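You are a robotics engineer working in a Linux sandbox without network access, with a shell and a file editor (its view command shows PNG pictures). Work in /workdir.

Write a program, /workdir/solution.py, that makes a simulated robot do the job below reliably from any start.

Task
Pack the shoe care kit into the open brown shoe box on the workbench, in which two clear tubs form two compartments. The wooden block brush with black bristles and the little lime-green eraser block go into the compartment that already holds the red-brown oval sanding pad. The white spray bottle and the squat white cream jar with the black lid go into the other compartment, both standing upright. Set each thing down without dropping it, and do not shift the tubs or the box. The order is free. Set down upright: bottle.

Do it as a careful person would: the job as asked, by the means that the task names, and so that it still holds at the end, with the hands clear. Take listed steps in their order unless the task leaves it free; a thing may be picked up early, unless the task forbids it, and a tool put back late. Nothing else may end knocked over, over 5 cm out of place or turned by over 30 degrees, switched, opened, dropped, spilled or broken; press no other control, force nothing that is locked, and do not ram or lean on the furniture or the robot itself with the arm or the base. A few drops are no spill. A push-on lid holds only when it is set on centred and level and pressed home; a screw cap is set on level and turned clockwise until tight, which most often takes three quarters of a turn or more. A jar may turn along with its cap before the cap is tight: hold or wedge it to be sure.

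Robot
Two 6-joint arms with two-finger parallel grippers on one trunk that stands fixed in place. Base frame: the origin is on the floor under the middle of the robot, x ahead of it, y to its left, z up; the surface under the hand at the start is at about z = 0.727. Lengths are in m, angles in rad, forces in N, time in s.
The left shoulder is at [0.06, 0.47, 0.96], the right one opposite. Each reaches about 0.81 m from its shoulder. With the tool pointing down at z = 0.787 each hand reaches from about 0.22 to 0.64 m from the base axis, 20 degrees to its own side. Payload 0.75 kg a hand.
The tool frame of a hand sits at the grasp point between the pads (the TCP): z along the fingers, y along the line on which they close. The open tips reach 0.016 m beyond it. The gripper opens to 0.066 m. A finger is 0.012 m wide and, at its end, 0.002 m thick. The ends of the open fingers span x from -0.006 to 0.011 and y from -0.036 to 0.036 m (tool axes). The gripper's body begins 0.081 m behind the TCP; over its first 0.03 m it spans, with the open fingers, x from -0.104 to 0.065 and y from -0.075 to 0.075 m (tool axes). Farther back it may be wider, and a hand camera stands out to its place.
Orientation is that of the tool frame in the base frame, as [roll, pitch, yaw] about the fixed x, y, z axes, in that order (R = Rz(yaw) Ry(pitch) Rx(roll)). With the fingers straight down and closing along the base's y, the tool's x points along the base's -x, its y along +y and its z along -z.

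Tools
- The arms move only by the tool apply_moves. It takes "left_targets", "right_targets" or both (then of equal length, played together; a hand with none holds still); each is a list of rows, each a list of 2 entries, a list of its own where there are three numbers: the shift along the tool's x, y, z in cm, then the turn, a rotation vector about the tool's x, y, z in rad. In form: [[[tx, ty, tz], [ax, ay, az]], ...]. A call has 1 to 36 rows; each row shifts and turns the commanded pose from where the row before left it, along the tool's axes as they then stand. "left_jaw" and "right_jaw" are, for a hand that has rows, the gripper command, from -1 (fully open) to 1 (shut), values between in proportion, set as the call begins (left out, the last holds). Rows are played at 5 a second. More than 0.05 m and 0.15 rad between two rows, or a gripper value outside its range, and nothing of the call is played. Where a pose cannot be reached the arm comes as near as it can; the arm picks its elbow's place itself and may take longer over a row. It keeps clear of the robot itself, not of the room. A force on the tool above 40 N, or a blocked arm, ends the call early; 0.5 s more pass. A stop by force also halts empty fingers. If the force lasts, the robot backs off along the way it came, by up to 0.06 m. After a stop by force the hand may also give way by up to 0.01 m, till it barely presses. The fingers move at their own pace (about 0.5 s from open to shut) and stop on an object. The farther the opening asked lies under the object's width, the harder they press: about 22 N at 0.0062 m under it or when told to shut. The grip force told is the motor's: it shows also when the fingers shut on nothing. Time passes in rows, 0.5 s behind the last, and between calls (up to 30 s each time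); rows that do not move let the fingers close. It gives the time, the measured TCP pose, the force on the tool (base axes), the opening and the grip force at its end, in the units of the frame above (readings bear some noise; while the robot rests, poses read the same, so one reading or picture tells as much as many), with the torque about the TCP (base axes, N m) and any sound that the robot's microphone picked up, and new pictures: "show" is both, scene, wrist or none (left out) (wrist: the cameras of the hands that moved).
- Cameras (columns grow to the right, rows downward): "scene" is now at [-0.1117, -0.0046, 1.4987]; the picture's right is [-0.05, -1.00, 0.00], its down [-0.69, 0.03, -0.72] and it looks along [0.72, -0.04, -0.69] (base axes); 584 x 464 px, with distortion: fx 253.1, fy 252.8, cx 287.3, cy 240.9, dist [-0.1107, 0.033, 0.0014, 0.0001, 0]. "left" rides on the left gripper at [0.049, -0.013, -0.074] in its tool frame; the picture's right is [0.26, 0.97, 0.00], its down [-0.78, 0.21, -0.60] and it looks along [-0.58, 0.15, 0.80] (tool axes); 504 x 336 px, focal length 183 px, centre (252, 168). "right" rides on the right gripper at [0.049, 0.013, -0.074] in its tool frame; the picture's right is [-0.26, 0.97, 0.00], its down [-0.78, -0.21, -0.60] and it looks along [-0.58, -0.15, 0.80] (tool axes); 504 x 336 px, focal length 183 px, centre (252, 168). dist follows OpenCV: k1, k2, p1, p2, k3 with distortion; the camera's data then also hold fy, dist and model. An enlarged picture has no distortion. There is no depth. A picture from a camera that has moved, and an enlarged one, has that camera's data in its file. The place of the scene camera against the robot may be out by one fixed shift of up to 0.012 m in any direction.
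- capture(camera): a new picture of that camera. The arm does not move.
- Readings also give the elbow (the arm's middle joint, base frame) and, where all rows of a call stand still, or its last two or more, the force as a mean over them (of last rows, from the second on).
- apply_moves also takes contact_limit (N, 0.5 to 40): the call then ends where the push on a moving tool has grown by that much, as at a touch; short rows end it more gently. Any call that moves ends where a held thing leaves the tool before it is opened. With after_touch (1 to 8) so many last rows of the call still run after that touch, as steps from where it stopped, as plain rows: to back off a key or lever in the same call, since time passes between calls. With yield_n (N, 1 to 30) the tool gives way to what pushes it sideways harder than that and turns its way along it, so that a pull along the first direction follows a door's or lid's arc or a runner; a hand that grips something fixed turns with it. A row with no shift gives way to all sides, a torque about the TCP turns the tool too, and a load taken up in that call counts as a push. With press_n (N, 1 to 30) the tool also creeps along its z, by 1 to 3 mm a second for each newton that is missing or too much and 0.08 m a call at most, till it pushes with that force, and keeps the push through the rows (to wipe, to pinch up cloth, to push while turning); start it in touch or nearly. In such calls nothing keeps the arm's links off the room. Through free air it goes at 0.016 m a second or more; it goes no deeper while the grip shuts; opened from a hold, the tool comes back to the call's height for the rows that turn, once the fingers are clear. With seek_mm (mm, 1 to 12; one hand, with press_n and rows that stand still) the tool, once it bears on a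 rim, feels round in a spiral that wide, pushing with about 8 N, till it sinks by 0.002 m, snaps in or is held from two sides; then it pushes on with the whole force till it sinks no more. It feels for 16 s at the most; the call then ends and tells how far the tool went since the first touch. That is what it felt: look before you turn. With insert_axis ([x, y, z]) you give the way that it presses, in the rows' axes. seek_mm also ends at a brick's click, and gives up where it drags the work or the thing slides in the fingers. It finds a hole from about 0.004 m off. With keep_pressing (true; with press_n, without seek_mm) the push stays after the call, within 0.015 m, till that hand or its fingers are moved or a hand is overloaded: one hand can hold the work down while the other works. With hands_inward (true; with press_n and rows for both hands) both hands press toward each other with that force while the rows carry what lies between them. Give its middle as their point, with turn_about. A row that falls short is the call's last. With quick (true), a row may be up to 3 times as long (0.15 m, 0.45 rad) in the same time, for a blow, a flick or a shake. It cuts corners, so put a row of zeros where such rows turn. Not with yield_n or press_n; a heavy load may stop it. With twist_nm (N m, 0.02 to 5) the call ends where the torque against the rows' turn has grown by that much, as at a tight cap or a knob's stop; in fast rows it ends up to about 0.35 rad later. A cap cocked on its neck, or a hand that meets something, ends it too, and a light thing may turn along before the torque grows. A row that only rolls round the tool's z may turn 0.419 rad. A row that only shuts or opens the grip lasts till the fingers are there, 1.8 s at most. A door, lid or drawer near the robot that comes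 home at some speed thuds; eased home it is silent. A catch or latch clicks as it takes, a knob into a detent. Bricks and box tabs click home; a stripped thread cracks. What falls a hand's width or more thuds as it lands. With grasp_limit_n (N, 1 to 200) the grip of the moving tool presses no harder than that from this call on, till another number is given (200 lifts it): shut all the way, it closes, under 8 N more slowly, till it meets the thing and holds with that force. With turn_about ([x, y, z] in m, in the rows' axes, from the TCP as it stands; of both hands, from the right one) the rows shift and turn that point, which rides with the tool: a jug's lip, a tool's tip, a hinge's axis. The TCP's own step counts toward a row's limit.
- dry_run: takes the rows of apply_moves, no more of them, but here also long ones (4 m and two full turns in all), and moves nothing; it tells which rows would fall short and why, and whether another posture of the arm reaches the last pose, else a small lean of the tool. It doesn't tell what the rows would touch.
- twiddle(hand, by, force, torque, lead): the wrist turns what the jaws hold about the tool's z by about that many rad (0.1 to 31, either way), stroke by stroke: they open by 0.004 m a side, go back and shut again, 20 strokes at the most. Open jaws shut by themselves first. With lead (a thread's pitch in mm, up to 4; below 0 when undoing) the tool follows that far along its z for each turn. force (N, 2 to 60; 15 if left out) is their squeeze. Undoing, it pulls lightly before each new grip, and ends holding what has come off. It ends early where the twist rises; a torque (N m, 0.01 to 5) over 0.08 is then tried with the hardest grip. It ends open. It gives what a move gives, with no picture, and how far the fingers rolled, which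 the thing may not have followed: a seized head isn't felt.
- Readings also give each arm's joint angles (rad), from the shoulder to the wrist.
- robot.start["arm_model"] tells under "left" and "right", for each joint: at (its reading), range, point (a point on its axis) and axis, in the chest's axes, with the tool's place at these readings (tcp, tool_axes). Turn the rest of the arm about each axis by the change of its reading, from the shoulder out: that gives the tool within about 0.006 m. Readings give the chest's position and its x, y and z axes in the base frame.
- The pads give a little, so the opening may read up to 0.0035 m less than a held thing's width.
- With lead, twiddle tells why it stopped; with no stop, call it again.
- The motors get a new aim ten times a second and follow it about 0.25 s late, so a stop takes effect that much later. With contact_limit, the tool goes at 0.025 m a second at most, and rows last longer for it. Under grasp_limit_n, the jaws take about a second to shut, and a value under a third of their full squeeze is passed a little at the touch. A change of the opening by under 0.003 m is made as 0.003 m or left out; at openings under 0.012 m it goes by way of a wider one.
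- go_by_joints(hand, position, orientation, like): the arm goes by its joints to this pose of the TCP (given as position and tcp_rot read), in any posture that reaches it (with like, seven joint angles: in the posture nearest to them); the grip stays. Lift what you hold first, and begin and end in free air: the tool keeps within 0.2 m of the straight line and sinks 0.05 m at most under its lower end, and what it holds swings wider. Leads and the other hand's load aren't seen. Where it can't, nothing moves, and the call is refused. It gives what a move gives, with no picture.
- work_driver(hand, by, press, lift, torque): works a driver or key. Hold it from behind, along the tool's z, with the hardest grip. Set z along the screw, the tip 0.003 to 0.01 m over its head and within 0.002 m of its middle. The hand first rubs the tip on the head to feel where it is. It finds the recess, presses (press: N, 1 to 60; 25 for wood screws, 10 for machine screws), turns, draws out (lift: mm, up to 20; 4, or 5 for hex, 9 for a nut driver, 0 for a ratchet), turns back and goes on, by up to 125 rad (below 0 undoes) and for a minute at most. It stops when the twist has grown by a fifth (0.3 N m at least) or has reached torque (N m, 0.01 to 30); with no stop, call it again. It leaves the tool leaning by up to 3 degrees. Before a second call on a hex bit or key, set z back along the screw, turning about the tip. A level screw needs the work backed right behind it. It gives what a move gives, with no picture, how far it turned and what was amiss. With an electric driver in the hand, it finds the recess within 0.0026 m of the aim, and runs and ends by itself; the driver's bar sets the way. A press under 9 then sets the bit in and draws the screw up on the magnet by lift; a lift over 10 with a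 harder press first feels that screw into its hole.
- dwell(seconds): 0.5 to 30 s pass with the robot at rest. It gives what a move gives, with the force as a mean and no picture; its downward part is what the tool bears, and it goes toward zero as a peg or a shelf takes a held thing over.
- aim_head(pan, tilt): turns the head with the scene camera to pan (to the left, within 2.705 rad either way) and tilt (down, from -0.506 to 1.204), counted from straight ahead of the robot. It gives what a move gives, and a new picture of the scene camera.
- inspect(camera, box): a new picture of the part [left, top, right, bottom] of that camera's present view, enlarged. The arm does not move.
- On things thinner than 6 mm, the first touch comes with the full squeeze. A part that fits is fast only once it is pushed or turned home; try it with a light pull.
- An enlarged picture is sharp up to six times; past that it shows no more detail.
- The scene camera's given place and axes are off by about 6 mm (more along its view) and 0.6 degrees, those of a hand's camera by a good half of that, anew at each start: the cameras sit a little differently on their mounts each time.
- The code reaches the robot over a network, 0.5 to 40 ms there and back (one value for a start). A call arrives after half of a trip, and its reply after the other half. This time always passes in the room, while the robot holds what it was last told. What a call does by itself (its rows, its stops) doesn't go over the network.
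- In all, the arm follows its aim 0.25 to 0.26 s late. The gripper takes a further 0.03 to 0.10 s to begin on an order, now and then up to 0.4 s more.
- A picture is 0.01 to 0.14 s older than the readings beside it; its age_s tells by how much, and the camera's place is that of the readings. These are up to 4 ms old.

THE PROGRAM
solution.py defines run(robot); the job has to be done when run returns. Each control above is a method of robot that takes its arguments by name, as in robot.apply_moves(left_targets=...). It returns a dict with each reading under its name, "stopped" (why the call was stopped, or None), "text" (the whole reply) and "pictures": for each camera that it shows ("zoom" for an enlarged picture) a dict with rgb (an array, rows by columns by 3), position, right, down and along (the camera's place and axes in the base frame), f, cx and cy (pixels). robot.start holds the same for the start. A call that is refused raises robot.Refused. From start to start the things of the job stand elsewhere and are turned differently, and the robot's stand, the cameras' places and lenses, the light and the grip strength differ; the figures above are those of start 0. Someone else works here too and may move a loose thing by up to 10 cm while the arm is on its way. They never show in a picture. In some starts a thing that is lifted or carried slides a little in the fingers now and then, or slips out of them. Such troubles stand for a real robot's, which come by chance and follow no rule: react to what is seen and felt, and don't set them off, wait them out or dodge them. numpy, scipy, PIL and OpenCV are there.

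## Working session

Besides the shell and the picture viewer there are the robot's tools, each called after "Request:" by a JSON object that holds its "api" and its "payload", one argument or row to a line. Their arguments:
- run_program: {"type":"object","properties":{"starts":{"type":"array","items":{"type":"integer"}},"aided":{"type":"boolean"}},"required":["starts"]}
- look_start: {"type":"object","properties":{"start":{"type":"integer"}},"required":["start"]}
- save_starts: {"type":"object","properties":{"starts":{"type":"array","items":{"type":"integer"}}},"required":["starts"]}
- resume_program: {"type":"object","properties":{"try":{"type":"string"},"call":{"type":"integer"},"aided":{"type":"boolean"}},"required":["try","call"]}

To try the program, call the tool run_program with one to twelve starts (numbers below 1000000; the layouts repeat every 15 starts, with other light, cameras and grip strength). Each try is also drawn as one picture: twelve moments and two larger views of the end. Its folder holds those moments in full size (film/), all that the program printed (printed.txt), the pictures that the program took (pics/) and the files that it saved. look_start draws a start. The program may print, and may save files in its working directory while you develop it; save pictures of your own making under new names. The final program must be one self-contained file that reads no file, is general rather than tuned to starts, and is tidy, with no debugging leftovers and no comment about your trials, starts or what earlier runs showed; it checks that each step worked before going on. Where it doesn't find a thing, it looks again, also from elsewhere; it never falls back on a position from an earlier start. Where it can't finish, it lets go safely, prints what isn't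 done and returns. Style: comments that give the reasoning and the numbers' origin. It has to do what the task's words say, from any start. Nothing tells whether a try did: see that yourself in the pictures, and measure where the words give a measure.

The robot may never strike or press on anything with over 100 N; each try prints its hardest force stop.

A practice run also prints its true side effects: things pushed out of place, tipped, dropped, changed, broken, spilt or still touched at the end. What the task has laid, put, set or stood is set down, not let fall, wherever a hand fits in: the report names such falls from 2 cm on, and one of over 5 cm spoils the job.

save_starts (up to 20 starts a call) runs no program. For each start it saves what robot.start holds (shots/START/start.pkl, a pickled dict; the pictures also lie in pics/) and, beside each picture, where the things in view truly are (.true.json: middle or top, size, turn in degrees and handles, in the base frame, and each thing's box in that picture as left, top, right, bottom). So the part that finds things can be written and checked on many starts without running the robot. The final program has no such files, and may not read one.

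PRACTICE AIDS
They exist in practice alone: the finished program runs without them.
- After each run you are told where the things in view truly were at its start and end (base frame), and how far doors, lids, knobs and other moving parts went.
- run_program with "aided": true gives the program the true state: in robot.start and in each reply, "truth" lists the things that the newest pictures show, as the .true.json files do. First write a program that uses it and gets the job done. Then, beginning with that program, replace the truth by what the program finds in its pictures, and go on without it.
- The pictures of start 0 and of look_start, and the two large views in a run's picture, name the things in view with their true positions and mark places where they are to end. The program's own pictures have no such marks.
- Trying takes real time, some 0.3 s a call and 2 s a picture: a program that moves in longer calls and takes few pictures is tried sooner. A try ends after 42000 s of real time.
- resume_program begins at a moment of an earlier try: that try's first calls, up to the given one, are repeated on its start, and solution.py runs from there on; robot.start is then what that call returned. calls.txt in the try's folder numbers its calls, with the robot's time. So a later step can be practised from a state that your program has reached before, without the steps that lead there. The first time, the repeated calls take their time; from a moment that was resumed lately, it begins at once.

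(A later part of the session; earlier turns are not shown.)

```bash
cd /workdir && cat src/30_things.py src/40_arm.py
```

```text
# ---------------------------------------------------------------------------------- the kit
# A thing's frame lies in the middle of its foot, z up as it should stand, x along its length.

def prism_distance(points, half, top, corner=0.0):
    """Distance of points from an upright prism with rounded corners and no foot; negative inside."""
    return from_edge(plan_distance(points, half, corner), points[..., 2] - top)


def from_edge(a, b):
    """Distance from a square edge, given the distances from its two faces."""
    return np.hypot(np.maximum(a, 0), np.maximum(b, 0)) + np.minimum(np.maximum(a, b), 0)


def plan_distance(points, half, corner=0.0):
    """The same for a rectangle, seen from above."""
    return from_edge(abs(points[..., 0]) - half[0] + corner, abs(points[..., 1]) - half[1] + corner) - corner


def turned(*profile):
    """Points of a round body with this (radius, height) profile."""
    return np.vstack([ring(radius, z) for radius, z in profile])


@dataclass(frozen=True)
class Pinch:
    """A place on a thing for the fingertips."""

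    width: float  # between the fingers
    z: float
    ahead: float = 0.0  # of the thing's middle
    yaw: float = 0.0  # at zero the fingers close across the thing's length
    cost: float = 0.0


class Thing:
    """Shape and looks of a part of the kit, and how it may be gripped and stowed."""

    name: str
    tub: Tub
    solids: tuple  # (half sizes, top, corner radius) of the prisms that it fills, the widest first
    pinches: tuple
    spots: np.ndarray  # (x, y, yaw in degrees) in its tub where it may stand
    round = False
    slide, sway = 0.005, 0.15  # m and rad by which it is likely to shift and tip between the fingers
    tilt_cost = 0.0  # per square rad, for meeting the tub's floor askew

    def outlines(self, eye):
        """(colour weights, outline) of its parts as they show from a point of its own frame."""
        raise NotImplementedError

    def guesses(self, view, middle, radius):
        """Poses within a level square round middle that are worth a fit."""
        raise NotImplementedError

    @property
    def height(self):
        return self.solids[-1][1]

    @cached_property
    def points(self):
        """Points round its foot and along the foot's middle: what meets the tub or a neighbour first."""
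        half, _, corner = self.solids[0]
        edge = strokes(oblong(half, 0, corner), int(sum(half) / 0.0025))[:, 0]  # at most 1 cm apart
        return edge if self.round else np.vstack([edge, oblong(half, 0), grid(steps(half[0] - 0.005, 0.01), [0], [0])])

    def distance(self, frame, points):
        local = apply(inv(frame), points)
        return np.min([prism_distance(local, *solid) for solid in self.solids], 0)

    def fit(self, view, frame, spread, about=None, box=None):
        """Refine a pose in a view by shifts and turns of the given spread along the axes of about.

        Returns the pose and the share of its outlines that lies on edges.
        """
        about = frame if about is None else about
        parts = self.outlines(apply(inv(frame), view.pose[:3, 3]))
        if box is not None:
            eye = apply(inv(box.pose), view.pose[:3, 3])
            shown = [~behind_walls(apply(inv(box.pose) @ frame, outline[:, 0]), eye) for _, outline in parts]
            if np.concatenate(shown).mean() < 0.4:
                return frame, 0.0
            parts = [(weights, outline[keep]) for (weights, outline), keep in zip(parts, shown) if keep.sum() > 3]
        to_camera, rest = inv(view.pose), inv(about) @ frame

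        def moved(x):
            return about @ pose(x[:3], x[3:]) @ rest

        # The outlines are true to about 0.7 mm, which is more than a pixel from close by.
        fine = max(1.5, 0.001 * view.f / norm(apply(to_camera @ frame, UP * self.height * 0.7)))
        x, quality = fit_edges([(view, weights) for weights, _ in parts],
                               lambda x: [apply(to_camera @ moved(x), outline) for _, outline in parts],
                               spread, reaches=fine * np.array([3.5, 2, 1.3, 1]))
        return moved(x), quality.mean()

    def best_fit(self, view, guesses, box=None):
        """The best (pose, quality) from these guesses for a thing that stands on something level."""
        spread = (0.01, 0.01, 0.0005, 0.003, 0.003, 1e-4 if self.round else 0.2)
        fits = [self.fit(view, guess, spread, box=box) for guess in guesses]
        return max(fits, key=lambda fit: fit[1], default=(None, 0.0))

    def _scores(self, view, frame, shifts):
        """How well the outlines lie on edges for each of these shifts of a pose, 3 mm apart."""
        to_camera = inv(view.pose)
        span = np.clip(0.003 * view.f / norm(apply(to_camera @ frame, UP * self.height * 0.7)), 1.5, 6)
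        return np.mean([view.edge_scores(weights, apply(to_camera, apply(frame, outline[::2]) + shifts[:, None, None]), span)
                        for weights, outline in self.outlines(apply(inv(frame), view.pose[:3, 3]))], 0)


class RoundThing(Thing):
    """Black and white, and grey under glare: told by its edges alone."""

    round = True

    def guesses(self, view, middle, radius):
        tile = 0.051  # within a tile the outlines hardly change their shape
        shifts = grid(steps(0.024, 0.003), steps(0.024, 0.003), [0])
        centres = [centre for centre in middle + grid(steps(radius, tile), steps(radius, tile), [0])
                   if view.sees(centre + shifts + UP * self.height * 0.7)]
        if not centres:
            return []
        scores = np.concatenate([self._scores(view, pose(centre), shifts) for centre in centres])
        return [pose(place) for place in best_apart(np.vstack([c + shifts for c in centres]), scores, 0.007, 6)]


class Block(Thing):
    """Told by its colour. Glare and shadow leave only part of that, so the edges decide."""

    def coloured(self, red, yellow):
        raise NotImplementedError

    def guesses(self, view, middle, radius):
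        (length, width), found = np.multiply(2, self.solids[0][0]), []
        shifts = grid(steps(length / 4, 0.003), steps(length / 4, 0.003), [0])
        for patch, long, wide in view.patches(self.coloured(*view.tints()), middle[2] + self.height - 0.004):
            if (abs(patch[:2, 3] - middle[:2]).max() < radius + length / 4
                    and 0.4 * length < long < 1.25 * length + 0.01 and 0.3 * width < wide < width + 0.03):
                frames = [pose((*patch[:2, 3], middle[2]), UP * yaw) for yaw in np.radians(np.arange(0, 180, 5))]
                scores = np.array([self._scores(view, frame, shifts) for frame in frames])
                i, j = np.unravel_index(scores.argmax(), scores.shape)
                found.append(shifted(frames[i], shifts[j]))
        return found


class Jar(RoundThing):
    name, tub, tilt_cost = "cream jar", FREE_TUB, 40.0
    solids = (((0.03, 0.03), 0.045, 0.03),)
    pinches = (Pinch(0.058, 0.022), Pinch(0.058, 0.027, cost=0.1))  # under the lid, which stands out a little
    spots = grid((-0.033, 0.027, 0.030, 0.033), steps(0.009, 0.003), range(0, 360, 10))

    def outlines(self, eye):
        lid = silhouette(turned((0.0297, 0.034), (0.0297, 0.0435), (0.029, 0.045)), eye, 60)
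        label = silhouette(turned((0.029, 0.007), (0.029, 0.034)), eye, 60)
        under = lid[:, 0, 2] < 0.035  # where the lid borders on the white body
        top = strokes(ring(0.029, 0.045), 60)
        parts = [(ANY, lid[~under]), (BLACK, lid[under]), (ANY, label[label[:, 0, 2] < 0.03]),
                 (WHITE, top[top[:, 0, :2] @ eye[:2] > 0.029 ** 2])]
        return [part for part in parts if len(part[1]) >= 8]


class Bottle(RoundThing):
    name, tub, tilt_cost = "spray bottle", FREE_TUB, 100.0
    solids = (((0.0245, 0.0245), 0.118, 0.0245), ((0.0135, 0.0135), 0.166, 0.0135))
    pinches = (Pinch(0.049, 0.088),)  # on the straight of the body, with the button 12 mm short of the rail
    spots = grid((-0.039, -0.036, -0.033, 0.037), steps(0.012, 0.004), range(0, 360, 10))

    def outlines(self, eye):
        body = silhouette(turned((0.022, 0), (0.0245, 0.004), (0.0245, 0.105), (0.0235, 0.112), (0.0205, 0.119),
                                 (0.0135, 0.125)), eye, 100)
        collar = silhouette(turned((0.0135, 0.126), (0.0135, 0.140)), eye, 40)
        return [(ANY, body[body[:, 0, 2] < 0.09]), (ANY, body[body[:, 0, 2] >= 0.09]),
                (BLACK, collar[collar[:, 0, 2] < 0.135])] if norm(eye[:2]) > 0.035 else [(ANY, body), (BLACK, collar)]


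class Brush(Block):
    name, tub, tilt_cost = "brush", PAD_TUB, 12.0
    solids = (((0.0495, 0.018), 0.034, 0.003),)
    # Over the whole 12 mm of the wood. The farther from the middle, the more its weight twists it.
    pinches = (Pinch(0.036, 0.021), Pinch(0.036, 0.021, 0.01, cost=0.05), Pinch(0.036, 0.021, 0.02, cost=0.3))
    spots = grid(steps(0.012, 0.006), steps(0.012, 0.004), grid((0, 180), steps(24, 6)).sum(1))

    def coloured(self, red, yellow):
        return (red > 0.2) & (yellow > 0.4) & (yellow > red) & (red + yellow > 0.78)

    def outlines(self, eye):
        wood = np.vstack([oblong((0.0492, 0.0177), z, 0.004) for z in (0.023, 0.033)])
        return [(WOOD, strokes(oblong((0.0487, 0.0172), 0.0337, 0.004), 70)), (ANY, silhouette(wood, eye, 70))]


class Eraser(Block):
    name, tub, tilt_cost = "eraser", PAD_TUB, 3.0
    solids = (((0.017, 0.006), 0.009, 0.001),)
    slide, sway = 0.0005, 0.01  # any more, and it would be out of the fingertips
    # Held by its ends it can be laid close along the tub's side, which leaves most room for the brush.
    pinches = (Pinch(0.034, 0.0, yaw=np.pi / 2), Pinch(0.012, 0.0, -0.006))
    spots = grid(steps(0.042, 0.014), (-0.026, -0.02, 0.02, 0.026), range(0, 360, 15))

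    def coloured(self, red, yellow):
        return (red < 0.08) & (red > -0.45) & (yellow > 0.55)

    def outlines(self, eye):
        body = np.vstack([oblong((0.0166, 0.0056), z, 0.002) for z in (0.0015, 0.0085)])
        return [(weights, silhouette(body, eye, 50)) for weights in (LIME, ANY)]


# Low things first: the gripper has to come down beside whatever is in the box already.
KIT = (Jar(), Eraser(), Brush(), Bottle())


# ---------------------------------------------------------------------------------- the arms

DOWN = pose(turn=np.diag([-1.0, 1.0, -1.0]))  # fingers straight down, closing along the base's y
OPEN = 0.066  # the gripper's full opening
TIP = 0.016  # the fingertips beyond the TCP
JOINTS = (0, 1, 3, 4, 5, 6)  # the third of the seven readings is no joint on this arm
# Measured by moving the joints to and fro, in rad and in rad per m that the wrist hangs out from the
# shoulder: how far weight and friction hold each joint back from its command. Friction is put a
# sixth too low, so that a joint that turns round falls short rather than overshoots.
WEIGHT = np.array([[0, 0, -6, 0, 0, 0], [0, -55, 0, 0, 0, 0]]) * 1e-3
FRICTION = np.array([[2, 3.5, 6.5, 2, 3, 2], [0, 26, 0, 0, 0, 0]]) * 1e-3

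# Likely sizes of an arm's unknowns: the zeros of its six joints, the sag of shoulder and elbow
# (rad per m of lever), turn and shift of its camera, turn and shift of the bench frame.
ZEROS, SAG, CAMERA_TURN, CAMERA_SHIFT, BENCH_TURN, BENCH_SHIFT = (
    slice(0, 6), slice(6, 8), slice(8, 11), slice(11, 14), slice(14, 17), slice(17, 20))
ERROR_SPREAD = np.repeat([0.015, 0.05, 0.02, 0.006, 0.004, 0.006, 0.012, 0.004], [3, 3, 2, 3, 3, 3, 2, 1])


def tool_pose(position, azimuth, lean=0.0, roll=0.0):
    """Fingers down, then leaning so that they point ahead along the azimuth, or aside by roll."""
    return pose(position, UP * azimuth) @ pose(turn=(roll, 0, 0)) @ pose(turn=(0, -lean, 0)) @ DOWN


def finger_sections(gap):
    """Cross-sections (finger, section, corner, xyz) of the two wedge-shaped fingers."""
    sections = ((TIP, -0.003, 0.008, 0.000, 0.002), (-0.024, -0.017, 0.015, 0.004, 0.022),
                (-0.040, -0.022, 0.023, 0.005, 0.025), (-0.075, -0.024, 0.023, 0.008, 0.025))
    finger = np.array([[(x0, y0, z), (x1, y0, z), (x1, y1, z), (x0, y1, z)] for z, x0, x1, y0, y1 in sections])
    finger[..., 1] += gap / 2
    return np.array([finger, finger * (1, -1, 1)])


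def finger_outline():
    """The open fingers as the hand camera sees them: near outer edge, tip and far inner edge."""
    near, far = np.array([0.0076, OPEN / 2, 0.0162]), np.array([-0.0022, OPEN / 2, 0.0170])
    edges = [((near + (0.0051, 0.0161, -0.03), near), 20), ((near, far), 8),
             ((far, far + (-0.0146, 0.004, -0.04)), 20)]
    finger = np.vstack([strokes(ends, count, closed=False) for ends, count in edges])
    return np.vstack([finger, finger[:, ::-1] * (1, -1, 1)])


class Link:
    """Passes calls to the robot and keeps the newest readings."""

    def __init__(self, robot):
        self.robot = robot
        self.readings = dict(robot.start)

    def call(self, name, **arguments):
        try:
            reply = getattr(self.robot, name)(**arguments)
        except self.robot.Refused as refusal:
            raise Trouble(f"{name} was refused: {refusal}") from refusal
        self.readings.update(reply)
        return reply


class Arm:
    """One arm, steered in the bench frame through a model of the errors of its readings."""

    def __init__(self, link, name):
        self.link, self.name = link, name
        self.side = 1 if name == "left" else -1
        start = link.readings
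        model = start["arm_model"][name]
        chest = pose(start["chest position"], np.transpose(start["chest axes"]))
        self._at = np.take(model["at"], JOINTS)
        self._points = apply(chest, np.take(model["point"], JOINTS, 0))
        self._axes = np.take(model["axis"], JOINTS, 0) @ chest[:3, :3].T
        self._tool = chest @ pose(model["tcp"], Rotation.from_matrix(model["tool_axes"]).as_matrix().T)
        self.upper_arm, self.forearm, self.hand_length = norm(
            np.diff([*self._points[[1, 2, 4]], self._tool[:3, 3]], axis=0), axis=1)
        self.reach = self.upper_arm + self.forearm - 0.007  # the elbow must stay a little bent
        self._mount = inv(self._read()) @ camera_pose(start["pictures"][name])
        self.errors = np.zeros(len(ERROR_SPREAD))
        self.calibrated = False
        self.command = self._read()  # the pose that the robot was last told, as far as known
        self.stray = np.zeros(6)  # shift and turn of the command beyond what weight and friction explain
        self.drag = np.zeros(6)  # the way each joint last moved, -1 to 1

    # --- readings and kinematics

    def _read(self):
        readings = self.link.readings
        turn = Rotation.from_euler("xyz", readings[self.name + "_tcp_rot"]).as_matrix()
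        return pose(readings[self.name + "_position"], turn)

    def _chain(self, angles):
        """The tool's pose, and a point and the direction of each joint's axis."""
        frame, points, axes = np.eye(4), [], []
        for point, axis, angle in zip(self._points, self._axes, angles - self._at):
            points.append(apply(frame, point))
            axes.append(frame[:3, :3] @ axis)
            frame = frame @ turn_about(point, axis * angle)
        return frame @ self._tool, np.array(points), np.array(axes)

    def _solve(self, goal, angles):
        """The joint angles near these that give the goal, by damped Newton steps."""
        for _ in range(12):
            tool, points, axes = self._chain(angles)
            miss = np.r_[goal[:3, 3] - tool[:3, 3], turn_of(goal @ inv(tool))]
            if norm(miss) < 2e-5:
                break
            slopes = np.c_[np.cross(axes, tool[:3, 3] - points), axes]
            step = np.linalg.solve(slopes @ slopes.T + 1e-5 * np.eye(6), slopes @ miss)
            angles = angles + step * min(1, 0.2 / abs(step).max())
            angles[2] = max(angles[2], 0.3)  # the elbow is straight at 0.2
        return angles

    def _levers(self, angles):
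        """How far the wrist hangs out from shoulder and elbow."""
        points = self._chain(angles)[1]
        return norm(points[4, :2] - points[1:3, :2], axis=1)

    @staticmethod
    def _offsets(errors, levers):
        return errors[ZEROS] + np.r_[0, errors[SAG] * levers, 0, 0, 0]

    def _to_bench(self, errors):
        return shifted(turn_about(self._tool[:3, 3], errors[BENCH_TURN]), errors[BENCH_SHIFT])

    def _true_tool(self, angles, levers, errors):
        return self._to_bench(errors) @ self._chain(angles + self._offsets(errors, levers))[0]

    def _camera_mount(self, errors):
        return shifted(self._mount, errors[CAMERA_SHIFT]) @ pose(turn=errors[CAMERA_TURN])

    @property
    def angles(self):
        """The joint readings, made finer with the tool's pose, which is told to more digits."""
        return self._solve(self._read(), np.take(self.link.readings[self.name + "_joint angles"], JOINTS))

    @property
    def pose(self):
        angles = self.angles
        return self._true_tool(angles, self._levers(angles), self.errors)

    @property
    def gap(self):
        return self.link.readings[self.name + "_finger_gap"]

    @property
    def shoulder(self):
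        return apply(self._to_bench(self.errors), self._points[1])

    def wrist_and_elbow(self, tools):
        """Where wrist and elbow are for each of these tool poses."""
        wrist = tools[:, :3, 3] - self.hand_length * tools[:, :3, 2]
        distance = norm(wrist - self.shoulder, axis=1, keepdims=True)
        out = (wrist - self.shoulder) / distance
        up = UP - out * out[:, 2:]
        along = (distance ** 2 + self.upper_arm ** 2 - self.forearm ** 2) / (2 * distance)
        rise = np.sqrt(np.maximum(self.upper_arm ** 2 - along ** 2, 0))
        return wrist, self.shoulder + along * out + rise * up / norm(up, axis=1, keepdims=True)

    def reaches(self, tools):
        """Which tool poses the arm can take: its wrist bends 126 and rolls 175 degrees at most."""
        wrist, elbow = self.wrist_and_elbow(tools)
        out = wrist - self.shoulder
        bend = ((wrist - elbow) * tools[:, :3, 2]).sum(1) / self.forearm
        roll = wrap(heading(tools[:, :2, 1].T) - np.pi / 2 - heading(out.T))
        return (norm(out, axis=1) <= self.reach) & (bend > np.cos(np.radians(118))) & (abs(roll) < np.radians(155))

    def within_reach(self, tool):
        """The pose, drawn level toward the shoulder as far as the arm's length asks."""
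        out = tool[:3, 3] - self.hand_length * tool[:3, 2] - self.shoulder
        allowed = np.sqrt(max((self.reach + 0.003) ** 2 - out[2] ** 2, 0))
        return shifted(tool, out * (1, 1, 0) * min(allowed / norm(out[:2]) - 1, 0))

    # --- moving

    def _numbers(self, tool):
        """Position, tilt and azimuth. The azimuth counts so that no way crosses the wrist's stop."""
        outward = heading(tool[:3, 3] - self.hand_length * tool[:3, 2] - self.shoulder)
        azimuth = outward + wrap(heading(tool[:, 1]) - np.pi / 2 - outward)
        return np.r_[tool[:3, 3], turn_of(pose(turn=-UP * azimuth) @ tool @ DOWN), azimuth]

    def way(self, corners, stride):
        """Poses along straight lines through these poses, at most stride metres apart."""
        poses = []
        for a, b in itertools.pairwise(map(self._numbers, corners)):
            # The hand's outermost parts lie about a quarter of a metre from the TCP.
            count = int(max(norm(b[:3] - a[:3]), 0.25 * norm(b[3:] - a[3:])) / stride) + 1
            for x in np.linspace(a, b, count + 1)[1:]:
                poses.append(self.within_reach(pose(x[:3], UP * x[6]) @ pose(turn=x[3:6]) @ DOWN))
        return poses

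    def _play(self, commands, **options):
        """Send the robot through these commanded poses and let it come to rest. Returns why it stopped early."""
        rows = []
        for command in commands:
            step = inv(self.command) @ command
            count = int(max(norm(step[:3, 3]) / 0.049, norm(turn_of(step)) / 0.149)) + 1  # a row's limits
            shares = [pose(step[:3, 3] * k, turn_of(step) * k) for k in np.linspace(0, 1, count + 1)]
            rows += [[(100 * (inv(a) @ b)[:3, 3]).tolist(), turn_of(inv(a) @ b).tolist()]
                     for a, b in itertools.pairwise(shares)]
            self.command = command
        rows += [[[0, 0, 0], [0, 0, 0]]] * 2
        for first in range(0, len(rows), 36):
            stop = self.link.call("apply_moves", **{self.name + "_targets": rows[first:first + 36]}, **options)["stopped"]
            if stop:
                self.command, self.stray, self.drag = self._read(), np.zeros(6), np.zeros(6)
                self.drag = np.clip(-self._lag(self.angles, 0) / (self._lag(self.angles, 1) - self._lag(self.angles, 0)), -1, 1)
                return stop
        return None

    def _lag(self, angles, drag):
        return (1, self._levers(angles)[0]) @ (WEIGHT + FRICTION * drag)

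    def reset_command(self):
        """Rows are steps from a commanded pose that the robot does not tell. Set it to a known one."""
        readings = self.link.readings
        self.command = self._read()
        self.link.call("go_by_joints", hand=self.name, position=readings[self.name + "_position"],
                       orientation=readings[self.name + "_tcp_rot"], like=readings[self.name + "_joint angles"])

    def _readings_for(self, tool, angles):
        offsets = self._offsets(self.errors, self._levers(angles))
        return self._solve(inv(self._to_bench(self.errors)) @ tool, angles + offsets) - offsets

    def _follow(self, way, touching):
        """Go along these poses, telling each joint as much beyond them as it will lag behind."""
        angles, start, commands = self.angles, self.pose, []
        if not touching:
            expected = self._chain(angles + self._lag(angles, self.drag))[0]
            stray = np.r_[(self.command - expected)[:3, 3], turn_of(self.command @ inv(expected))]
            self.stray += 0.65 * (stray - self.stray)  # part of it is chance, and different next time
        for tool in way:
            before, angles = angles, self._readings_for(tool, angles)
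            self.drag = np.clip(self.drag + (angles - before) / 0.002, -1, 1)
            command = self._chain(angles + self._lag(angles, self.drag))[0]
            stray = self.stray / (1 + (norm((tool - start)[:3, 3]) / 0.1) ** 2)  # it holds for short ways only
            commands.append(shifted(turn_about(command[:3, 3], stray[3:]) @ command, stray[:3]))
        self.stray = stray
        return self._play(commands)

    def move(self, *goals, stride=0.025, touching=False):
        """Move from where the tool is through the goals, by stride metres a row (five a second).

        With the elbow nearly straight, friction alone can read as 40 N. Such a stop is gone on from.
        """
        way = self.way([self.pose, *goals], stride)
        for _ in range(4):
            stop = self._follow(way, touching)
            if stop is None:
                return
            if "force" not in stop or self.angles[2] > 1.1:
                break
            here = self.pose
            way = way[np.argmin([norm((tool - here)[:3, 3]) for tool in way]):]
        raise Trouble(f"the {self.name} arm was {stop}")

    def descend(self, goal, *heights):
        """Come down to the goal with a halt at each height over it.

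        Each leg makes good the error of the one before, and the shoulder, which has most friction,
        keeps turning the same way. Returns the way that the fingertips still lack.
        """
        for height in (*heights, 0):
            above = shifted(goal, UP * height)
            if above[2, 3] < self.pose[2, 3] or not height:
                self.move(above, stride=0.012)
                if self.miss(above)[2] < -0.012:  # more than friction accounts for
                    raise Trouble(f"something is in the way of the {self.name} hand")
        return self.miss(goal)

    def miss(self, goal):
        return apply(goal - self.pose, UP * TIP)

    def set_gap(self, gap):
        self._play([self.command] * 2, **{self.name + "_jaw": float(np.clip(1 - 2 * gap / OPEN, -1, 1))})

    # --- the hand camera

    def look(self):
        picture = self.link.call("capture", camera=self.name)["pictures"][self.name]
        mount = self._camera_mount(self.errors)
        view = View(picture, self.pose @ mount)
        for finger in finger_sections(self.gap):
            for pair in itertools.pairwise(finger):
                corners = view.pixels(apply(inv(mount), np.vstack(pair)))
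                cv2.fillConvexPoly(view.hidden, cv2.convexHull(np.int32(corners.round())), 1)
        spare = 7 if self.calibrated else 21  # pixels; the mount's error moves the fingers by up to 10
        view.hidden = cv2.dilate(view.hidden, np.ones((spare, spare), np.uint8))
        return view

    def calibrate(self, shots, box):
        """Find the arm's errors from (view, joint readings) of the box, taken with open fingers.

        Returns the share of the outlines that then lies on edges.
        """
        levers = [self._levers(angles) for _, angles in shots]
        parts = [box.outlines(view.pose[:3, 3]) for view, _ in shots]
        layers = [(view, weights) for (view, _), outlines in zip(shots, parts) for weights, _ in outlines]

        def box_model(errors):
            mount = self._camera_mount(errors)
            cameras = [inv(self._true_tool(angles, lever, errors) @ mount) for (_, angles), lever in zip(shots, levers)]
            return [apply(camera, outline) for camera, outlines in zip(cameras, parts) for _, outline in outlines]

        def finger_model(errors):
            return [apply(inv(self._camera_mount(errors)), fingers)]

        # In the mean of the pictures the room blurs away and the fingers stay.
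        first = shots[0][0]
        mean = View({"rgb": np.mean([view.rgb for view, _ in shots], 0), "f": first.f,
                     "cx": first.centre[0] + 0.5, "cy": first.centre[1] + 0.5}, None)
        fingers = finger_outline()
        tries = np.zeros((13 ** 3, len(ERROR_SPREAD)))
        tries[:, CAMERA_SHIFT] = grid(*[steps(0.009, 0.0015)] * 3)
        scores = mean.edge_scores(BLACK, np.array([finger_model(x)[0] for x in tries]), 3)
        tries[:] = fit_edges([(mean, BLACK)], finger_model, ERROR_SPREAD, tries[scores.argmax()])[0]

        # The wrist's zeros may be out by several degrees while the TCP is out by millimetres only:
        # try them in steps, each with the zeros of the first three joints that keep the TCP put.
        tool, points, axes = self._chain(self._at)
        slopes = np.cross(axes, tool[:3, 3] - points)
        tries[:, 3:6] = np.radians(grid(*[steps(7.8, 1.3)] * 3))
        tries[:, :3] = -tries[:, 3:6] @ slopes[3:] @ inv(slopes[:3])
        outlines = zip(*([outline[::2] for outline in box_model(x)] for x in tries))
        scores = sum(view.edge_scores(weights, np.array(many), 4) for (view, weights), many in zip(layers, outlines))
        fits = [fit_edges(layers + [(mean, BLACK)], lambda x: box_model(x) + finger_model(x), ERROR_SPREAD,
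                          start, (8, 5, 3, 2, 1.5)) for start in best_apart(tries, scores, 0.04, 4)]
        self.errors, quality = max(fits, key=lambda fit: fit[1].mean())
        return quality.mean()
```

```bash
cd /workdir && cat src/50_plan.py
```

```text
# ---------------------------------------------------------------------------------- planning

LEANS = np.radians(np.arange(5, 41, 5))  # the arms reach into the box only with the fingers leaning ahead
SPARE = 0.005  # the cost of a near miss falls to 1/e with each such step of clearance
TAKE_PLAY, RELEASE_PLAY = 0.02, 0.007  # how much wider than a thing the fingers open, on the bench and in the tub


def gripper_parts(arm, gap):
    """(points in the tool's frame, radius round them) for each part that may touch something."""
    fingers = finger_sections(min(gap, OPEN))
    return [(np.linspace(fingers[:, :-1], fingers[:, 1:], 4)[:3].reshape(-1, 3), 0.0),
            (np.vstack([grid((-0.01, 0.016), steps(0.075, 0.0125), [-0.075]),  # the rail
                        grid((-0.015, 0.03), steps(0.075, 0.0125), [-0.093])]), 0.0),
            (np.array([(0.054, -0.014 * arm.side, -0.081)]), 0.013),  # the hand camera
            (grid((-0.104, -0.08, -0.055, -0.03), steps(0.022, 0.022), [-0.095]), 0.0),  # the bracket opposite
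            (grid([0], [0], (-0.125, -0.16, -0.2)), 0.035)]  # motor and wrist


class Room:
    """What the hands must keep clear of. All of it narrows upward, so straight up is always free."""

    def __init__(self, box, places):
        self.box, self.places = box, places

    def distance(self, points, but):
        """Distance of points from the nearest obstacle, leaving out the bench and one thing."""
        local = apply(inv(self.box.pose), points)
        wall = abs(plan_distance(local, BOX_HALF - BOX_WALL / 2)) - BOX_WALL / 2
        distances = [from_edge(wall, local[..., 2] - BOX_HEIGHT),
                     prism_distance(points, (0.178, 0.6), 0.84)]  # the robot's own deck
        for tub, frame in self.box.tubs.items():
            local = apply(inv(frame), points)
            share = np.clip(local[..., 2] / tub.height, 0, 1)
            inside = -plan_distance(local, [a + share * (b - a) for a, b in zip(tub.floor, tub.mouth)], TUB_CORNER)
            wall = np.maximum(inside, plan_distance(local, tub.rim, TUB_CORNER))
            distances.append(from_edge(wall, local[..., 2] - tub.height))
        distances += [thing.distance(frame, points) for thing, frame in self.places.items() if thing is not but]
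        return np.min(distances, 0)

    def _through_wall(self, points, tools):
        """How far under the rim (negative) points lie that are across the box's thin wall from the TCP."""
        local = apply(inv(self.box.pose), points)
        side = plan_distance(local, BOX_HALF)
        across = side * plan_distance(apply(inv(self.box.pose), tools[:, None, :3, 3]), BOX_HALF) < 0
        return np.where(across, local[..., 2] - BOX_HEIGHT, 1.0)

    def clearances(self, arm, tools, gap, thing, held=None):
        """Clearance (pose, part) of gripper, forearm and, if its pose in the tool is given, the thing."""
        parts = gripper_parts(arm, gap) + ([] if held is None else [(apply(held, thing.points), 0.0)])
        wrist, elbow = arm.wrist_and_elbow(tools)
        result = [self.distance(np.linspace(wrist, elbow, 12, axis=1), thing).min(1) - 0.03]
        for local, radius in parts:
            points = np.einsum("kij,nj->kni", tools[:, :3, :3], local) + tools[:, None, :3, 3]
            result.append(np.minimum(self.distance(points, thing), self._through_wall(points, tools)).min(1) - radius)
        return np.transpose(result)

    def costs(self, arm, tools, gap, thing, held=None, margin=0.0):
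        """The cost of each tool pose: 1 for each part that just touches, infinite if out of reach.

        The arm must also reach the pose over it from which the thing clears the box's wall.
        """
        fine = arm.reaches(tools) & arm.reaches(shifted(tools, UP * (BOX_HEIGHT + 0.012)))
        costs = np.full(len(tools), np.inf)
        if fine.any():
            costs[fine] = np.exp((margin - self.clearances(arm, tools[fine], gap, thing, held)) / SPARE).sum(1)
        return costs


def pinch_pose(pinch, lean, yaw=0.0, roll=0.0):
    """The tool in a thing's frame, with the lowest corner of the fingertips at the pinch's height."""
    z = pinch.z + 0.005 * np.sin(lean) + pinch.width / 2 * abs(np.sin(roll))
    return (pose(turn=UP * (pinch.yaw + yaw)) @ tool_pose((pinch.ahead, 0, z), 0.0, lean, roll)
            @ pose((-0.0025, 0, -TIP)))


@dataclass
class Plan:
    cost: float
    arm: Arm
    pinch: Pinch
    lean: float
    grasp: np.ndarray  # the tool in the thing's frame as it takes hold
    target: np.ndarray  # the thing's pose in its tub
    reserved: tuple = ()  # the thing that joins it later, and the pose that is left for that


def targets(box, thing):
    return np.array([box.tubs[thing.tub] @ pose((x, y, thing.tub.rest), UP * np.radians(yaw))
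                     for x, y, yaw in thing.spots])


def setting_down(room, arm, thing, pinch, held, poses, tilts=(0.0,)):
    """(costs, tool poses) for setting a thing, held so in the tool, down at each of these poses.

    Where that helps, it may meet the floor tilted about the line between the fingers, and a
    block rolled toward one finger; it then comes down flat as they open.
    """
    across, options = inv(held)[:3, 1], []
    for tilt, roll in grid(tilts, [0] if thing.round else steps(0.2, 0.1)):
        askew = pose(turn=across * tilt + np.cross(across, UP) * roll)
        askew = shifted(askew, -UP * apply(askew, thing.points)[:, 2].min())
        tools = poses @ askew @ inv(held)
        costs = room.costs(arm, tools, pinch.width + RELEASE_PLAY, thing, held)
        options.append((costs + thing.tilt_cost * (tilt ** 2 + roll ** 2), tools))
    costs, tools = map(np.array, zip(*options))
    best = costs.argmin(0), np.arange(len(poses))
    return costs[best], tools[best]


def plans(room, arms, thing):
    """The cheapest plan for each pose in the tub that the thing can be brought to."""
    poses, place, best = targets(room.box, thing), room.places[thing], {}
    # (yaw, roll) of the grasp; a block that is taken with some roll squares up as the fingers shut.
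    choices = np.radians(grid(range(0, 360, 10), [0]) if thing.round else grid((0, 180), steps(12, 6)))
    for arm, lean, pinch in itertools.product(arms, LEANS, thing.pinches):
        grasps = np.array([pinch_pose(pinch, lean, *choice) for choice in choices])
        tools = place @ grasps
        # On the open bench there is room to keep farther away; turning the wrist far costs a little.
        twist = wrap(heading(tools[:, :2, 1].T) - np.pi / 2 - heading(place[:3, 3] - arm.shoulder))
        taking = (room.costs(arm, tools, pinch.width + TAKE_PLAY, thing, margin=0.005)
                  + 6 * choices[:, 1] ** 2 + 0.02 * twist ** 2 + 0.5 * lean ** 2 + pinch.cost)
        if not np.isfinite(taking.min()):
            continue
        costs = taking.min() + setting_down(room, arm, thing, pinch, inv(pinch_pose(pinch, lean)), poses)[0]
        for i in np.flatnonzero(np.isfinite(costs)):
            if i not in best or costs[i] < best[i].cost:
                best[i] = Plan(costs[i], arm, pinch, lean, grasps[taking.argmin()], poses[i])
    return list(best.values())


def crowding(thing, poses, other, other_poses):
    """The cost (pose, other pose) of how near the two things would stand."""
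    feet = np.array([apply(frame, thing.points) for frame in poses])
    return np.transpose([np.exp(-other.distance(frame, feet).min(1) / SPARE) for frame in other_poses])


def choose(room, arms, thing, partner):
    """The best plan for a thing that leaves a good place for the partner that joins it later."""
    own = plans(room, arms, thing)
    if not own:
        raise Trouble(f"no hand reaches both the {thing.name} and its tub")
    if partner is None:
        return min(own, key=lambda plan: plan.cost)
    later = plans(room, arms, partner) if partner in room.places else []
    later_poses = [plan.target for plan in later] or targets(room.box, partner)
    costs = (np.add.outer([plan.cost for plan in own], [plan.cost for plan in later] or [0.0])
             + crowding(thing, [plan.target for plan in own], partner, later_poses))
    i, j = np.unravel_index(costs.argmin(), costs.shape)
    own[i].reserved = partner, later_poses[j]
    return own[i]


def final_pose(room, thing, plan, held):
    """The tool's pose for setting the thing down, now that it is known how it sits in the grip."""
    poses = targets(room.box, thing)
    costs, tools = setting_down(room, plan.arm, thing, plan.pinch, held, poses, steps(0.3, 0.06))
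    if plan.reserved:
        costs = costs + crowding(thing, poses, plan.reserved[0], plan.reserved[1:])[:, 0]
    costs = costs + [0.02 * norm(turn_of(inv(plan.target) @ frame)) + 3 * norm(frame[:3, 3] - plan.target[:3, 3])
                     for frame in poses]
    if not np.isfinite(costs.min()):
        raise Trouble(f"the {thing.name} sits so in the grip that the arm does not reach its tub")
    return tools[costs.argmin()]
```

```bash
cd /workdir && cat src/60_job.py
```

```text
# ---------------------------------------------------------------------------------- the job

SURE = 0.5  # share of a thing's outline that must lie on edges; chance fits reach about 0.35
LIKELY = 0.3  # the same, where it is expected to within a few millimetres
TRAVEL = BENCH + 0.2  # empty fingertips at this height pass 3 cm over the bottle
# (azimuth, lean, distance) from which a hand looks at the box, so that all its joints vary.
CALIBRATION_VIEWS = ((75, 35, 0.28), (50, 45, 0.33), (35, 25, 0.28), (0, 30, 0.3), (5, 15, 0.18), (40, 20, 0.18))


class Head:
    """The scene camera. Its enlarged pictures are sharp and free of distortion."""

    def __init__(self, link):
        self.link = link
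        self.picture = link.readings["pictures"]["scene"]
        self.correction = np.eye(4)

    def aim(self, point):
        ray = point - np.asarray(self.picture["position"])
        tilt = np.arctan2(-ray[2], norm(ray[:2]))
        self.picture = self.link.call("aim_head", pan=float(heading(ray)), tilt=float(tilt))["pictures"]["scene"]

    def view(self, point, width):
        """An enlarged view round a point, that many metres wide."""
        whole = self.picture
        local = apply(inv(self.correction @ camera_pose(whole)), point)
        flat = local[:2] / local[2]
        bent = flat * np.polyval([whole["dist"][1], whole["dist"][0], 1], flat @ flat)
        size = np.array(whole["rgb"].shape[1::-1])
        half = size * min(whole["f"] * width / local[2] / size[0], 1) / 2
        middle = np.clip(whole["f"] * bent + (whole["cx"], whole["cy"]), half, size - half)
        box = [int(edge) for edge in (*(middle - half), *(middle + half))]
        picture = self.link.call("inspect", camera="scene", box=box)["pictures"]["zoom"]
        return View(picture, self.correction @ camera_pose(picture))


def with_tips_at(tool, z):
    return shifted(tool, UP * (z - apply(tool, UP * TIP)[2]))


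def apart(thing, a, b):
    """How far the thing's farthest point lies from its place in the other pose, symmetry aside."""
    turn = 0 if thing.round else wrap(2 * (heading(a[:, 0]) - heading(b[:, 0]))) / 2
    return norm(a[:2, 3] - b[:2, 3]) + abs(turn) * thing.solids[0][0][0]


class Job:
    def __init__(self, robot):
        self.link = Link(robot)
        self.head = Head(self.link)
        self.arms = [Arm(self.link, name) for name in ("left", "right")]
        self.room = Room(None, {})
        self.packed = set()

    # --- looking

    def find_box(self):
        """Find the box with the head camera, looking ahead first and then to either side."""
        for y in (0, 0.3, -0.3):
            middle = np.array([0.45, y, BENCH])
            self.head.aim(middle)
            guess = spot_box(self.head.view(middle, 1.1))
            if guess is None:
                continue
            view = self.head.view(apply(guess, UP * 0.06), 0.42)
            frame, correction, quality = fit_box(view, guess, camera_free=self.room.box is None)
            if quality > 0.6:
                self.head.correction, view.pose = correction @ self.head.correction, correction @ view.pose
                self.room.box = Box(frame, view)
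                return
        raise Trouble("the shoe box is not to be seen")

    def box_in_place(self):
        box = self.room.box.pose
        frame, _, quality = fit_box(self.head.view(apply(box, UP * 0.06), 0.42), box, camera_free=False)
        return quality > LIKELY and norm(frame[:2, 3] - box[:2, 3]) < 0.003

    def calibrate(self, arm):
        shots = []
        for back in (0.04, 0.08):  # a second round from elsewhere, if the first does not fit
            for azimuth, lean, distance in CALIBRATION_VIEWS:
                over = tool_pose(self.room.box.pose[:3, 3] + (0, 0.04 * arm.side, 0.075), -arm.side * np.radians(azimuth))
                arm.move(over @ pose((back, 0, 0), (0, -np.radians(lean), 0)) @ pose(-UP * distance))
                shots.append((arm.look(), arm.angles))
            arm.calibrated = arm.calibrate(shots, self.room.box) > SURE
            if arm.calibrated:
                return self.park(arm)
        raise Trouble(f"the {arm.name} hand's pictures of the box do not fit together")

    def seek(self, thing, view, middle, radius):
        """The thing's pose if it clearly shows near middle, else None."""
        frame, quality = thing.best_fit(view, thing.guesses(view, middle, radius), self.room.box)
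        return frame if quality > SURE else None

    def confirm(self, thing, view):
        """The thing's pose if it shows about where it was last seen, else None."""
        known = self.room.places[thing]
        frame, quality = thing.best_fit(view, [known, *thing.guesses(view, known[:3, 3], 0.02)], self.room.box)
        frame = pose((*frame[:2, 3], known[2, 3]), UP * heading(frame[:, 0]))
        return frame if quality > (LIKELY if apart(thing, frame, known) < 0.008 else SURE) else None

    def seek_by_head(self, thing, wide_views):
        for middle, view in wide_views:
            frame, quality = thing.best_fit(view, thing.guesses(view, middle, 0.25), self.room.box)
            if quality > LIKELY:
                frame = self.seek(thing, self.close_view(thing, frame), frame[:3, 3], 0.02)
                if frame is not None:
                    return frame
        return None

    def close_view(self, thing, frame):
        return self.head.view(apply(frame, UP * thing.height / 2), 0.3)

    def survey(self):
        """With both hands parked, find the box and all that is not packed yet."""
        if not self.box_in_place():
            self.find_box()
        places = self.room.places
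        for thing in [thing for thing in places if thing not in self.packed]:
            places[thing] = self.confirm(thing, self.close_view(thing, places[thing]))
        missing = [thing for thing in KIT if places.get(thing) is None]
        if missing:
            middles = [np.array([0.42, y, BENCH]) for y in (0.25, -0.25)]  # together, all that the hands reach
            wide_views = [(middle, self.head.view(middle + UP * 0.03, 0.66)) for middle in middles]
            places.update({thing: self.seek_by_head(thing, wide_views) for thing in missing})
        self.room.places = {thing: frame for thing, frame in places.items() if frame is not None}
        for arm in self.arms:
            self.seek_by_hand(arm)

    def seek_by_hand(self, arm):
        """Look from other sides for what the head does not see, such as the jar behind the bottle."""
        places = self.room.places
        for x, y, azimuth in ((0.42, 0.36, -60), (0.3, 0.25, 0), (0.3, 0.2, -80)):
            if len(places) == len(KIT):
                break
            arm.move(tool_pose((x, y * arm.side, TRAVEL + 0.03), np.radians(azimuth * arm.side)))
            view = arm.look()
            middle = view.on_level(view.centre[None], BENCH)[0]
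            for thing in [thing for thing in KIT if thing not in places]:
                frame = self.seek(thing, view, (middle + (*view.pose[:2, 3], BENCH)) / 2, 0.2)
                if frame is not None:
                    places[thing] = frame
        self.park(arm)

    # --- moving about

    def park(self, arm):
        """Beside the robot, where the hand hides nothing on the bench."""
        goal = tool_pose((0.22, 0.56 * arm.side, TRAVEL + 0.1), 0.0)
        if norm(arm.pose[:3, 3] - goal[:3, 3]) > 0.05:
            arm.move(with_tips_at(arm.pose, max(arm.pose[2, 3], TRAVEL + 0.02)), goal)

    def travel(self, arm, goal, thing=None, held=None):
        """Go up, across and down to the goal, as high as it takes to pass everything by 25 mm."""
        start = arm.pose
        for z in max(start[2, 3], goal[2, 3]) + np.arange(0, 0.16, 0.015):
            corners = [shifted(end, UP * (z - end[2, 3])) for end in (start, goal)]
            if self.room.clearances(arm, np.array(arm.way(corners, 0.01)), arm.gap, thing, held).min() > 0.025:
                break
        arm.move(*corners, goal, stride=0.025 if held is None else 0.018)

    # --- taking hold

    def approach(self, thing):
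        """Plan, and bring the open hand high over the thing. Plan anew if anything has been moved."""
        room = self.room
        partner = next((other for other in KIT if other.tub is thing.tub and other is not thing
                        and other not in self.packed), None)
        for _ in range(4):
            plan = choose(room, self.arms, thing, partner)
            self.park(self.arms[plan.arm is self.arms[0]])
            self.travel(plan.arm, with_tips_at(room.places[thing] @ plan.grasp @ pose((0.05, 0, 0)), TRAVEL))
            view, moved = plan.arm.look(), False
            for other, known in room.places.items():
                if other not in self.packed and view.sees(known[:3, 3]) and self.confirm(other, view) is None:
                    frame = self.seek(other, view, known[:3, 3], 0.12)
                    if frame is None and other is thing:
                        raise Trouble(f"the {thing.name} is no longer where it was")
                    if frame is not None:
                        room.places[other], moved = frame, True
            if not moved:
                return plan
        raise Trouble(f"the {thing.name} does not keep still")

    def track(self, arm, thing):
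        """Take the thing's place from the hand camera, which sees it together with the fingers."""
        known, frame = self.room.places[thing], self.confirm(thing, arm.look())
        if frame is None or apart(thing, frame, known) > 0.015:
            raise Trouble(f"the {thing.name} is no longer where it was")
        if frame[:3, 0] @ known[:3, 0] < 0:
            frame = frame @ pose(turn=UP * np.pi)
        self.room.places[thing] = pose((*frame[:2, 3], known[2, 3]), UP * heading(frame[:, 0]))
        return self.room.places[thing]

    def take(self, thing, plan):
        """Come down in two steps, looking after each, and grip. Returns the thing's pose in the tool."""
        arm, place = plan.arm, self.room.places[thing]
        top = place[2, 3] + thing.solids[0][1]
        self.travel(arm, with_tips_at(place @ plan.grasp, TRAVEL))
        arm.set_gap(plan.pinch.width + TAKE_PLAY)
        for height in (0.05, 0.014):
            arm.descend(with_tips_at(place @ plan.grasp, top + height), 0.015)
            place = self.track(arm, thing)
        grasp = place @ plan.grasp
        miss = arm.descend(with_tips_at(grasp, top + 0.005), 0.004)
        for _ in range(3):  # the jar leaves only 3 mm on either side
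            if abs(miss @ grasp[:3, 1]) > 0.001 or norm(miss[:2]) > 0.003:
                miss = arm.descend(shifted(grasp, UP * (arm.pose - grasp)[2, 3]))
        if norm(arm.descend(grasp, 0.015, 0.004)) > 0.006:
            raise Trouble(f"the fingers do not get down beside the {thing.name}")
        arm.set_gap(0)
        self.check_grip(thing, plan)
        # Shutting, the fingers have drawn it to their middle and squared it up.
        return shifted(inv(pinch_pose(plan.pinch, plan.lean)), (inv(arm.pose) @ grasp)[:3, 3] * (1, 0, 1))

    @staticmethod
    def check_grip(thing, plan):
        arm = plan.arm
        if not -0.006 < arm.gap - plan.pinch.width < 0.003:  # the pads give by up to 3.5 mm
            raise Trouble(f"the fingers are {arm.gap * 1000:.0f} mm apart, which does not suit the {thing.name}")

    def in_hand(self, thing, plan, held):
        """The thing's pose in the tool as the hand camera shows it: it may slide or tip in the grip."""
        self.check_grip(thing, plan)
        view, tool = plan.arm.look(), plan.arm.pose
        tips = tool @ pose(UP * 0.01)
        tries = grid((-1, 0, 1), (-1, 0, 1), (-1, 0, 1))
        fits = [thing.fit(view, tips @ pose((thing.slide * x, 0, thing.slide * z), (0, thing.sway * tilt, 0)) @ inv(tips) @ tool @ held,
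                          (0.004, 0.001, thing.slide, 0.02, thing.sway, 0.02), about=tips) for x, z, tilt in tries]
        frame, quality = fits[np.argmax([quality for _, quality in fits] - 0.02 * abs(tries).sum(1))]
        return inv(tool) @ frame if quality > LIKELY else held

    # --- setting down

    @staticmethod
    def lower(arm, goal):
        """Go straight down until the tool stays behind its aim: the thing then bears on the floor."""
        arm.descend(shifted(goal, UP * 0.007), 0.02, 0.008)
        for depth in np.arange(-0.003, 0.02, 0.003):
            aim = shifted(goal, -UP * depth)
            arm.move(aim, stride=0.003, touching=True)
            # Pressing harder would drag the light tub along; it is done only if the floor comes too soon.
            if arm.miss(aim)[2] < (-0.0035 if arm.miss(goal)[2] > -0.002 else -0.007):
                break

    def let_go(self, arm, pinch):
        """Stop pressing, open only as far as the tub allows, and rise straight up."""
        arm.move(arm.pose, touching=True)
        arm.set_gap(max(arm.gap, pinch.width) + RELEASE_PLAY)
        start = arm.pose
        arm.move(shifted(start, UP * 0.025), stride=0.005, touching=True)
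        arm.move(shifted(start, UP * 0.055), stride=0.008)
        arm.move(with_tips_at(start, TRAVEL), stride=0.015)
        arm.set_gap(OPEN)

    def carry(self, thing, plan, held):
        """Bring the thing to 35 mm over its place. Returns the tool's last goal and the thing's place."""
        arm, room = plan.arm, self.room
        arm.move(shifted(arm.pose, UP * 0.02), stride=0.006, touching=True)
        held = self.in_hand(thing, plan, held)
        self.travel(arm, shifted(final_pose(room, thing, plan, held), UP * (BOX_HEIGHT + 0.005)), thing, held)
        held = self.in_hand(thing, plan, held)
        goal = final_pose(room, thing, plan, held)
        place = goal @ held
        if not self.box_in_place():
            raise Trouble("the box has been moved")
        arm.descend(shifted(goal, UP * 0.035), 0.06, 0.04, 0.02)
        slid = goal @ self.in_hand(thing, plan, held) - place
        return shifted(goal, -slid[:3, 3]), pose((*place[:2, 3], BENCH + thing.tub.rest), UP * heading(place[:, 0]))

    def pack(self, thing):
        plan = self.approach(thing)
        arm, origin = plan.arm, None
        try:
            held = self.take(thing, plan)
            origin = arm.pose
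            goal, place = self.carry(thing, plan, held)
            self.lower(arm, goal)
        except Trouble:
            if origin is not None and arm.gap > 0.004:  # still in the grip: back to where it came from
                self.travel(arm, shifted(origin, UP * 0.05), thing, held)
                self.lower(arm, origin)
            raise
        finally:
            self.let_go(arm, plan.pinch)
        self.room.places[thing] = place
        self.packed.add(thing)
        self.inspect_tub(arm, thing.tub)

    def inspect_tub(self, arm, tub):
        """Look into a tub, from more sides if need be, and strike off what is not there as it should be."""
        frame = self.room.box.tubs[tub]
        unseen = {thing for thing in self.packed if thing.tub is tub}
        for azimuth in (10, 80, 45) if tub is PAD_TUB else (80, 45, 10):  # first along the gap between the two
            arm.move(tool_pose((*frame[:2, 3], TRAVEL + 0.02), -arm.side * np.radians(azimuth), 0.15) @ pose((0.04, 0, 0)))
            view = arm.look()
            for thing in list(unseen):
                place = self.confirm(thing, view)
                if place is not None:
                    self.room.places[thing] = place
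                    unseen.remove(thing)
            if not unseen:
                return
        for thing in unseen:
            self.packed.remove(thing)
            del self.room.places[thing]
        raise Trouble(f"the {' and the '.join(thing.name for thing in unseen)} cannot be seen in the tub")

    def run(self):
        for arm in self.arms:
            self.park(arm)
            arm.reset_command()
        self.find_box()
        for arm in self.arms:
            self.calibrate(arm)
        for thing in KIT:
            for _ in range(3):
                try:
                    self.survey()
                    if thing not in self.room.places:
                        raise Trouble(f"the {thing.name} is not to be seen")
                    self.pack(thing)
                    break
                except Trouble as trouble:
                    print(trouble)
                finally:
                    for arm in self.arms:
                        self.park(arm)


def run(robot):
    Job(robot).run()
```

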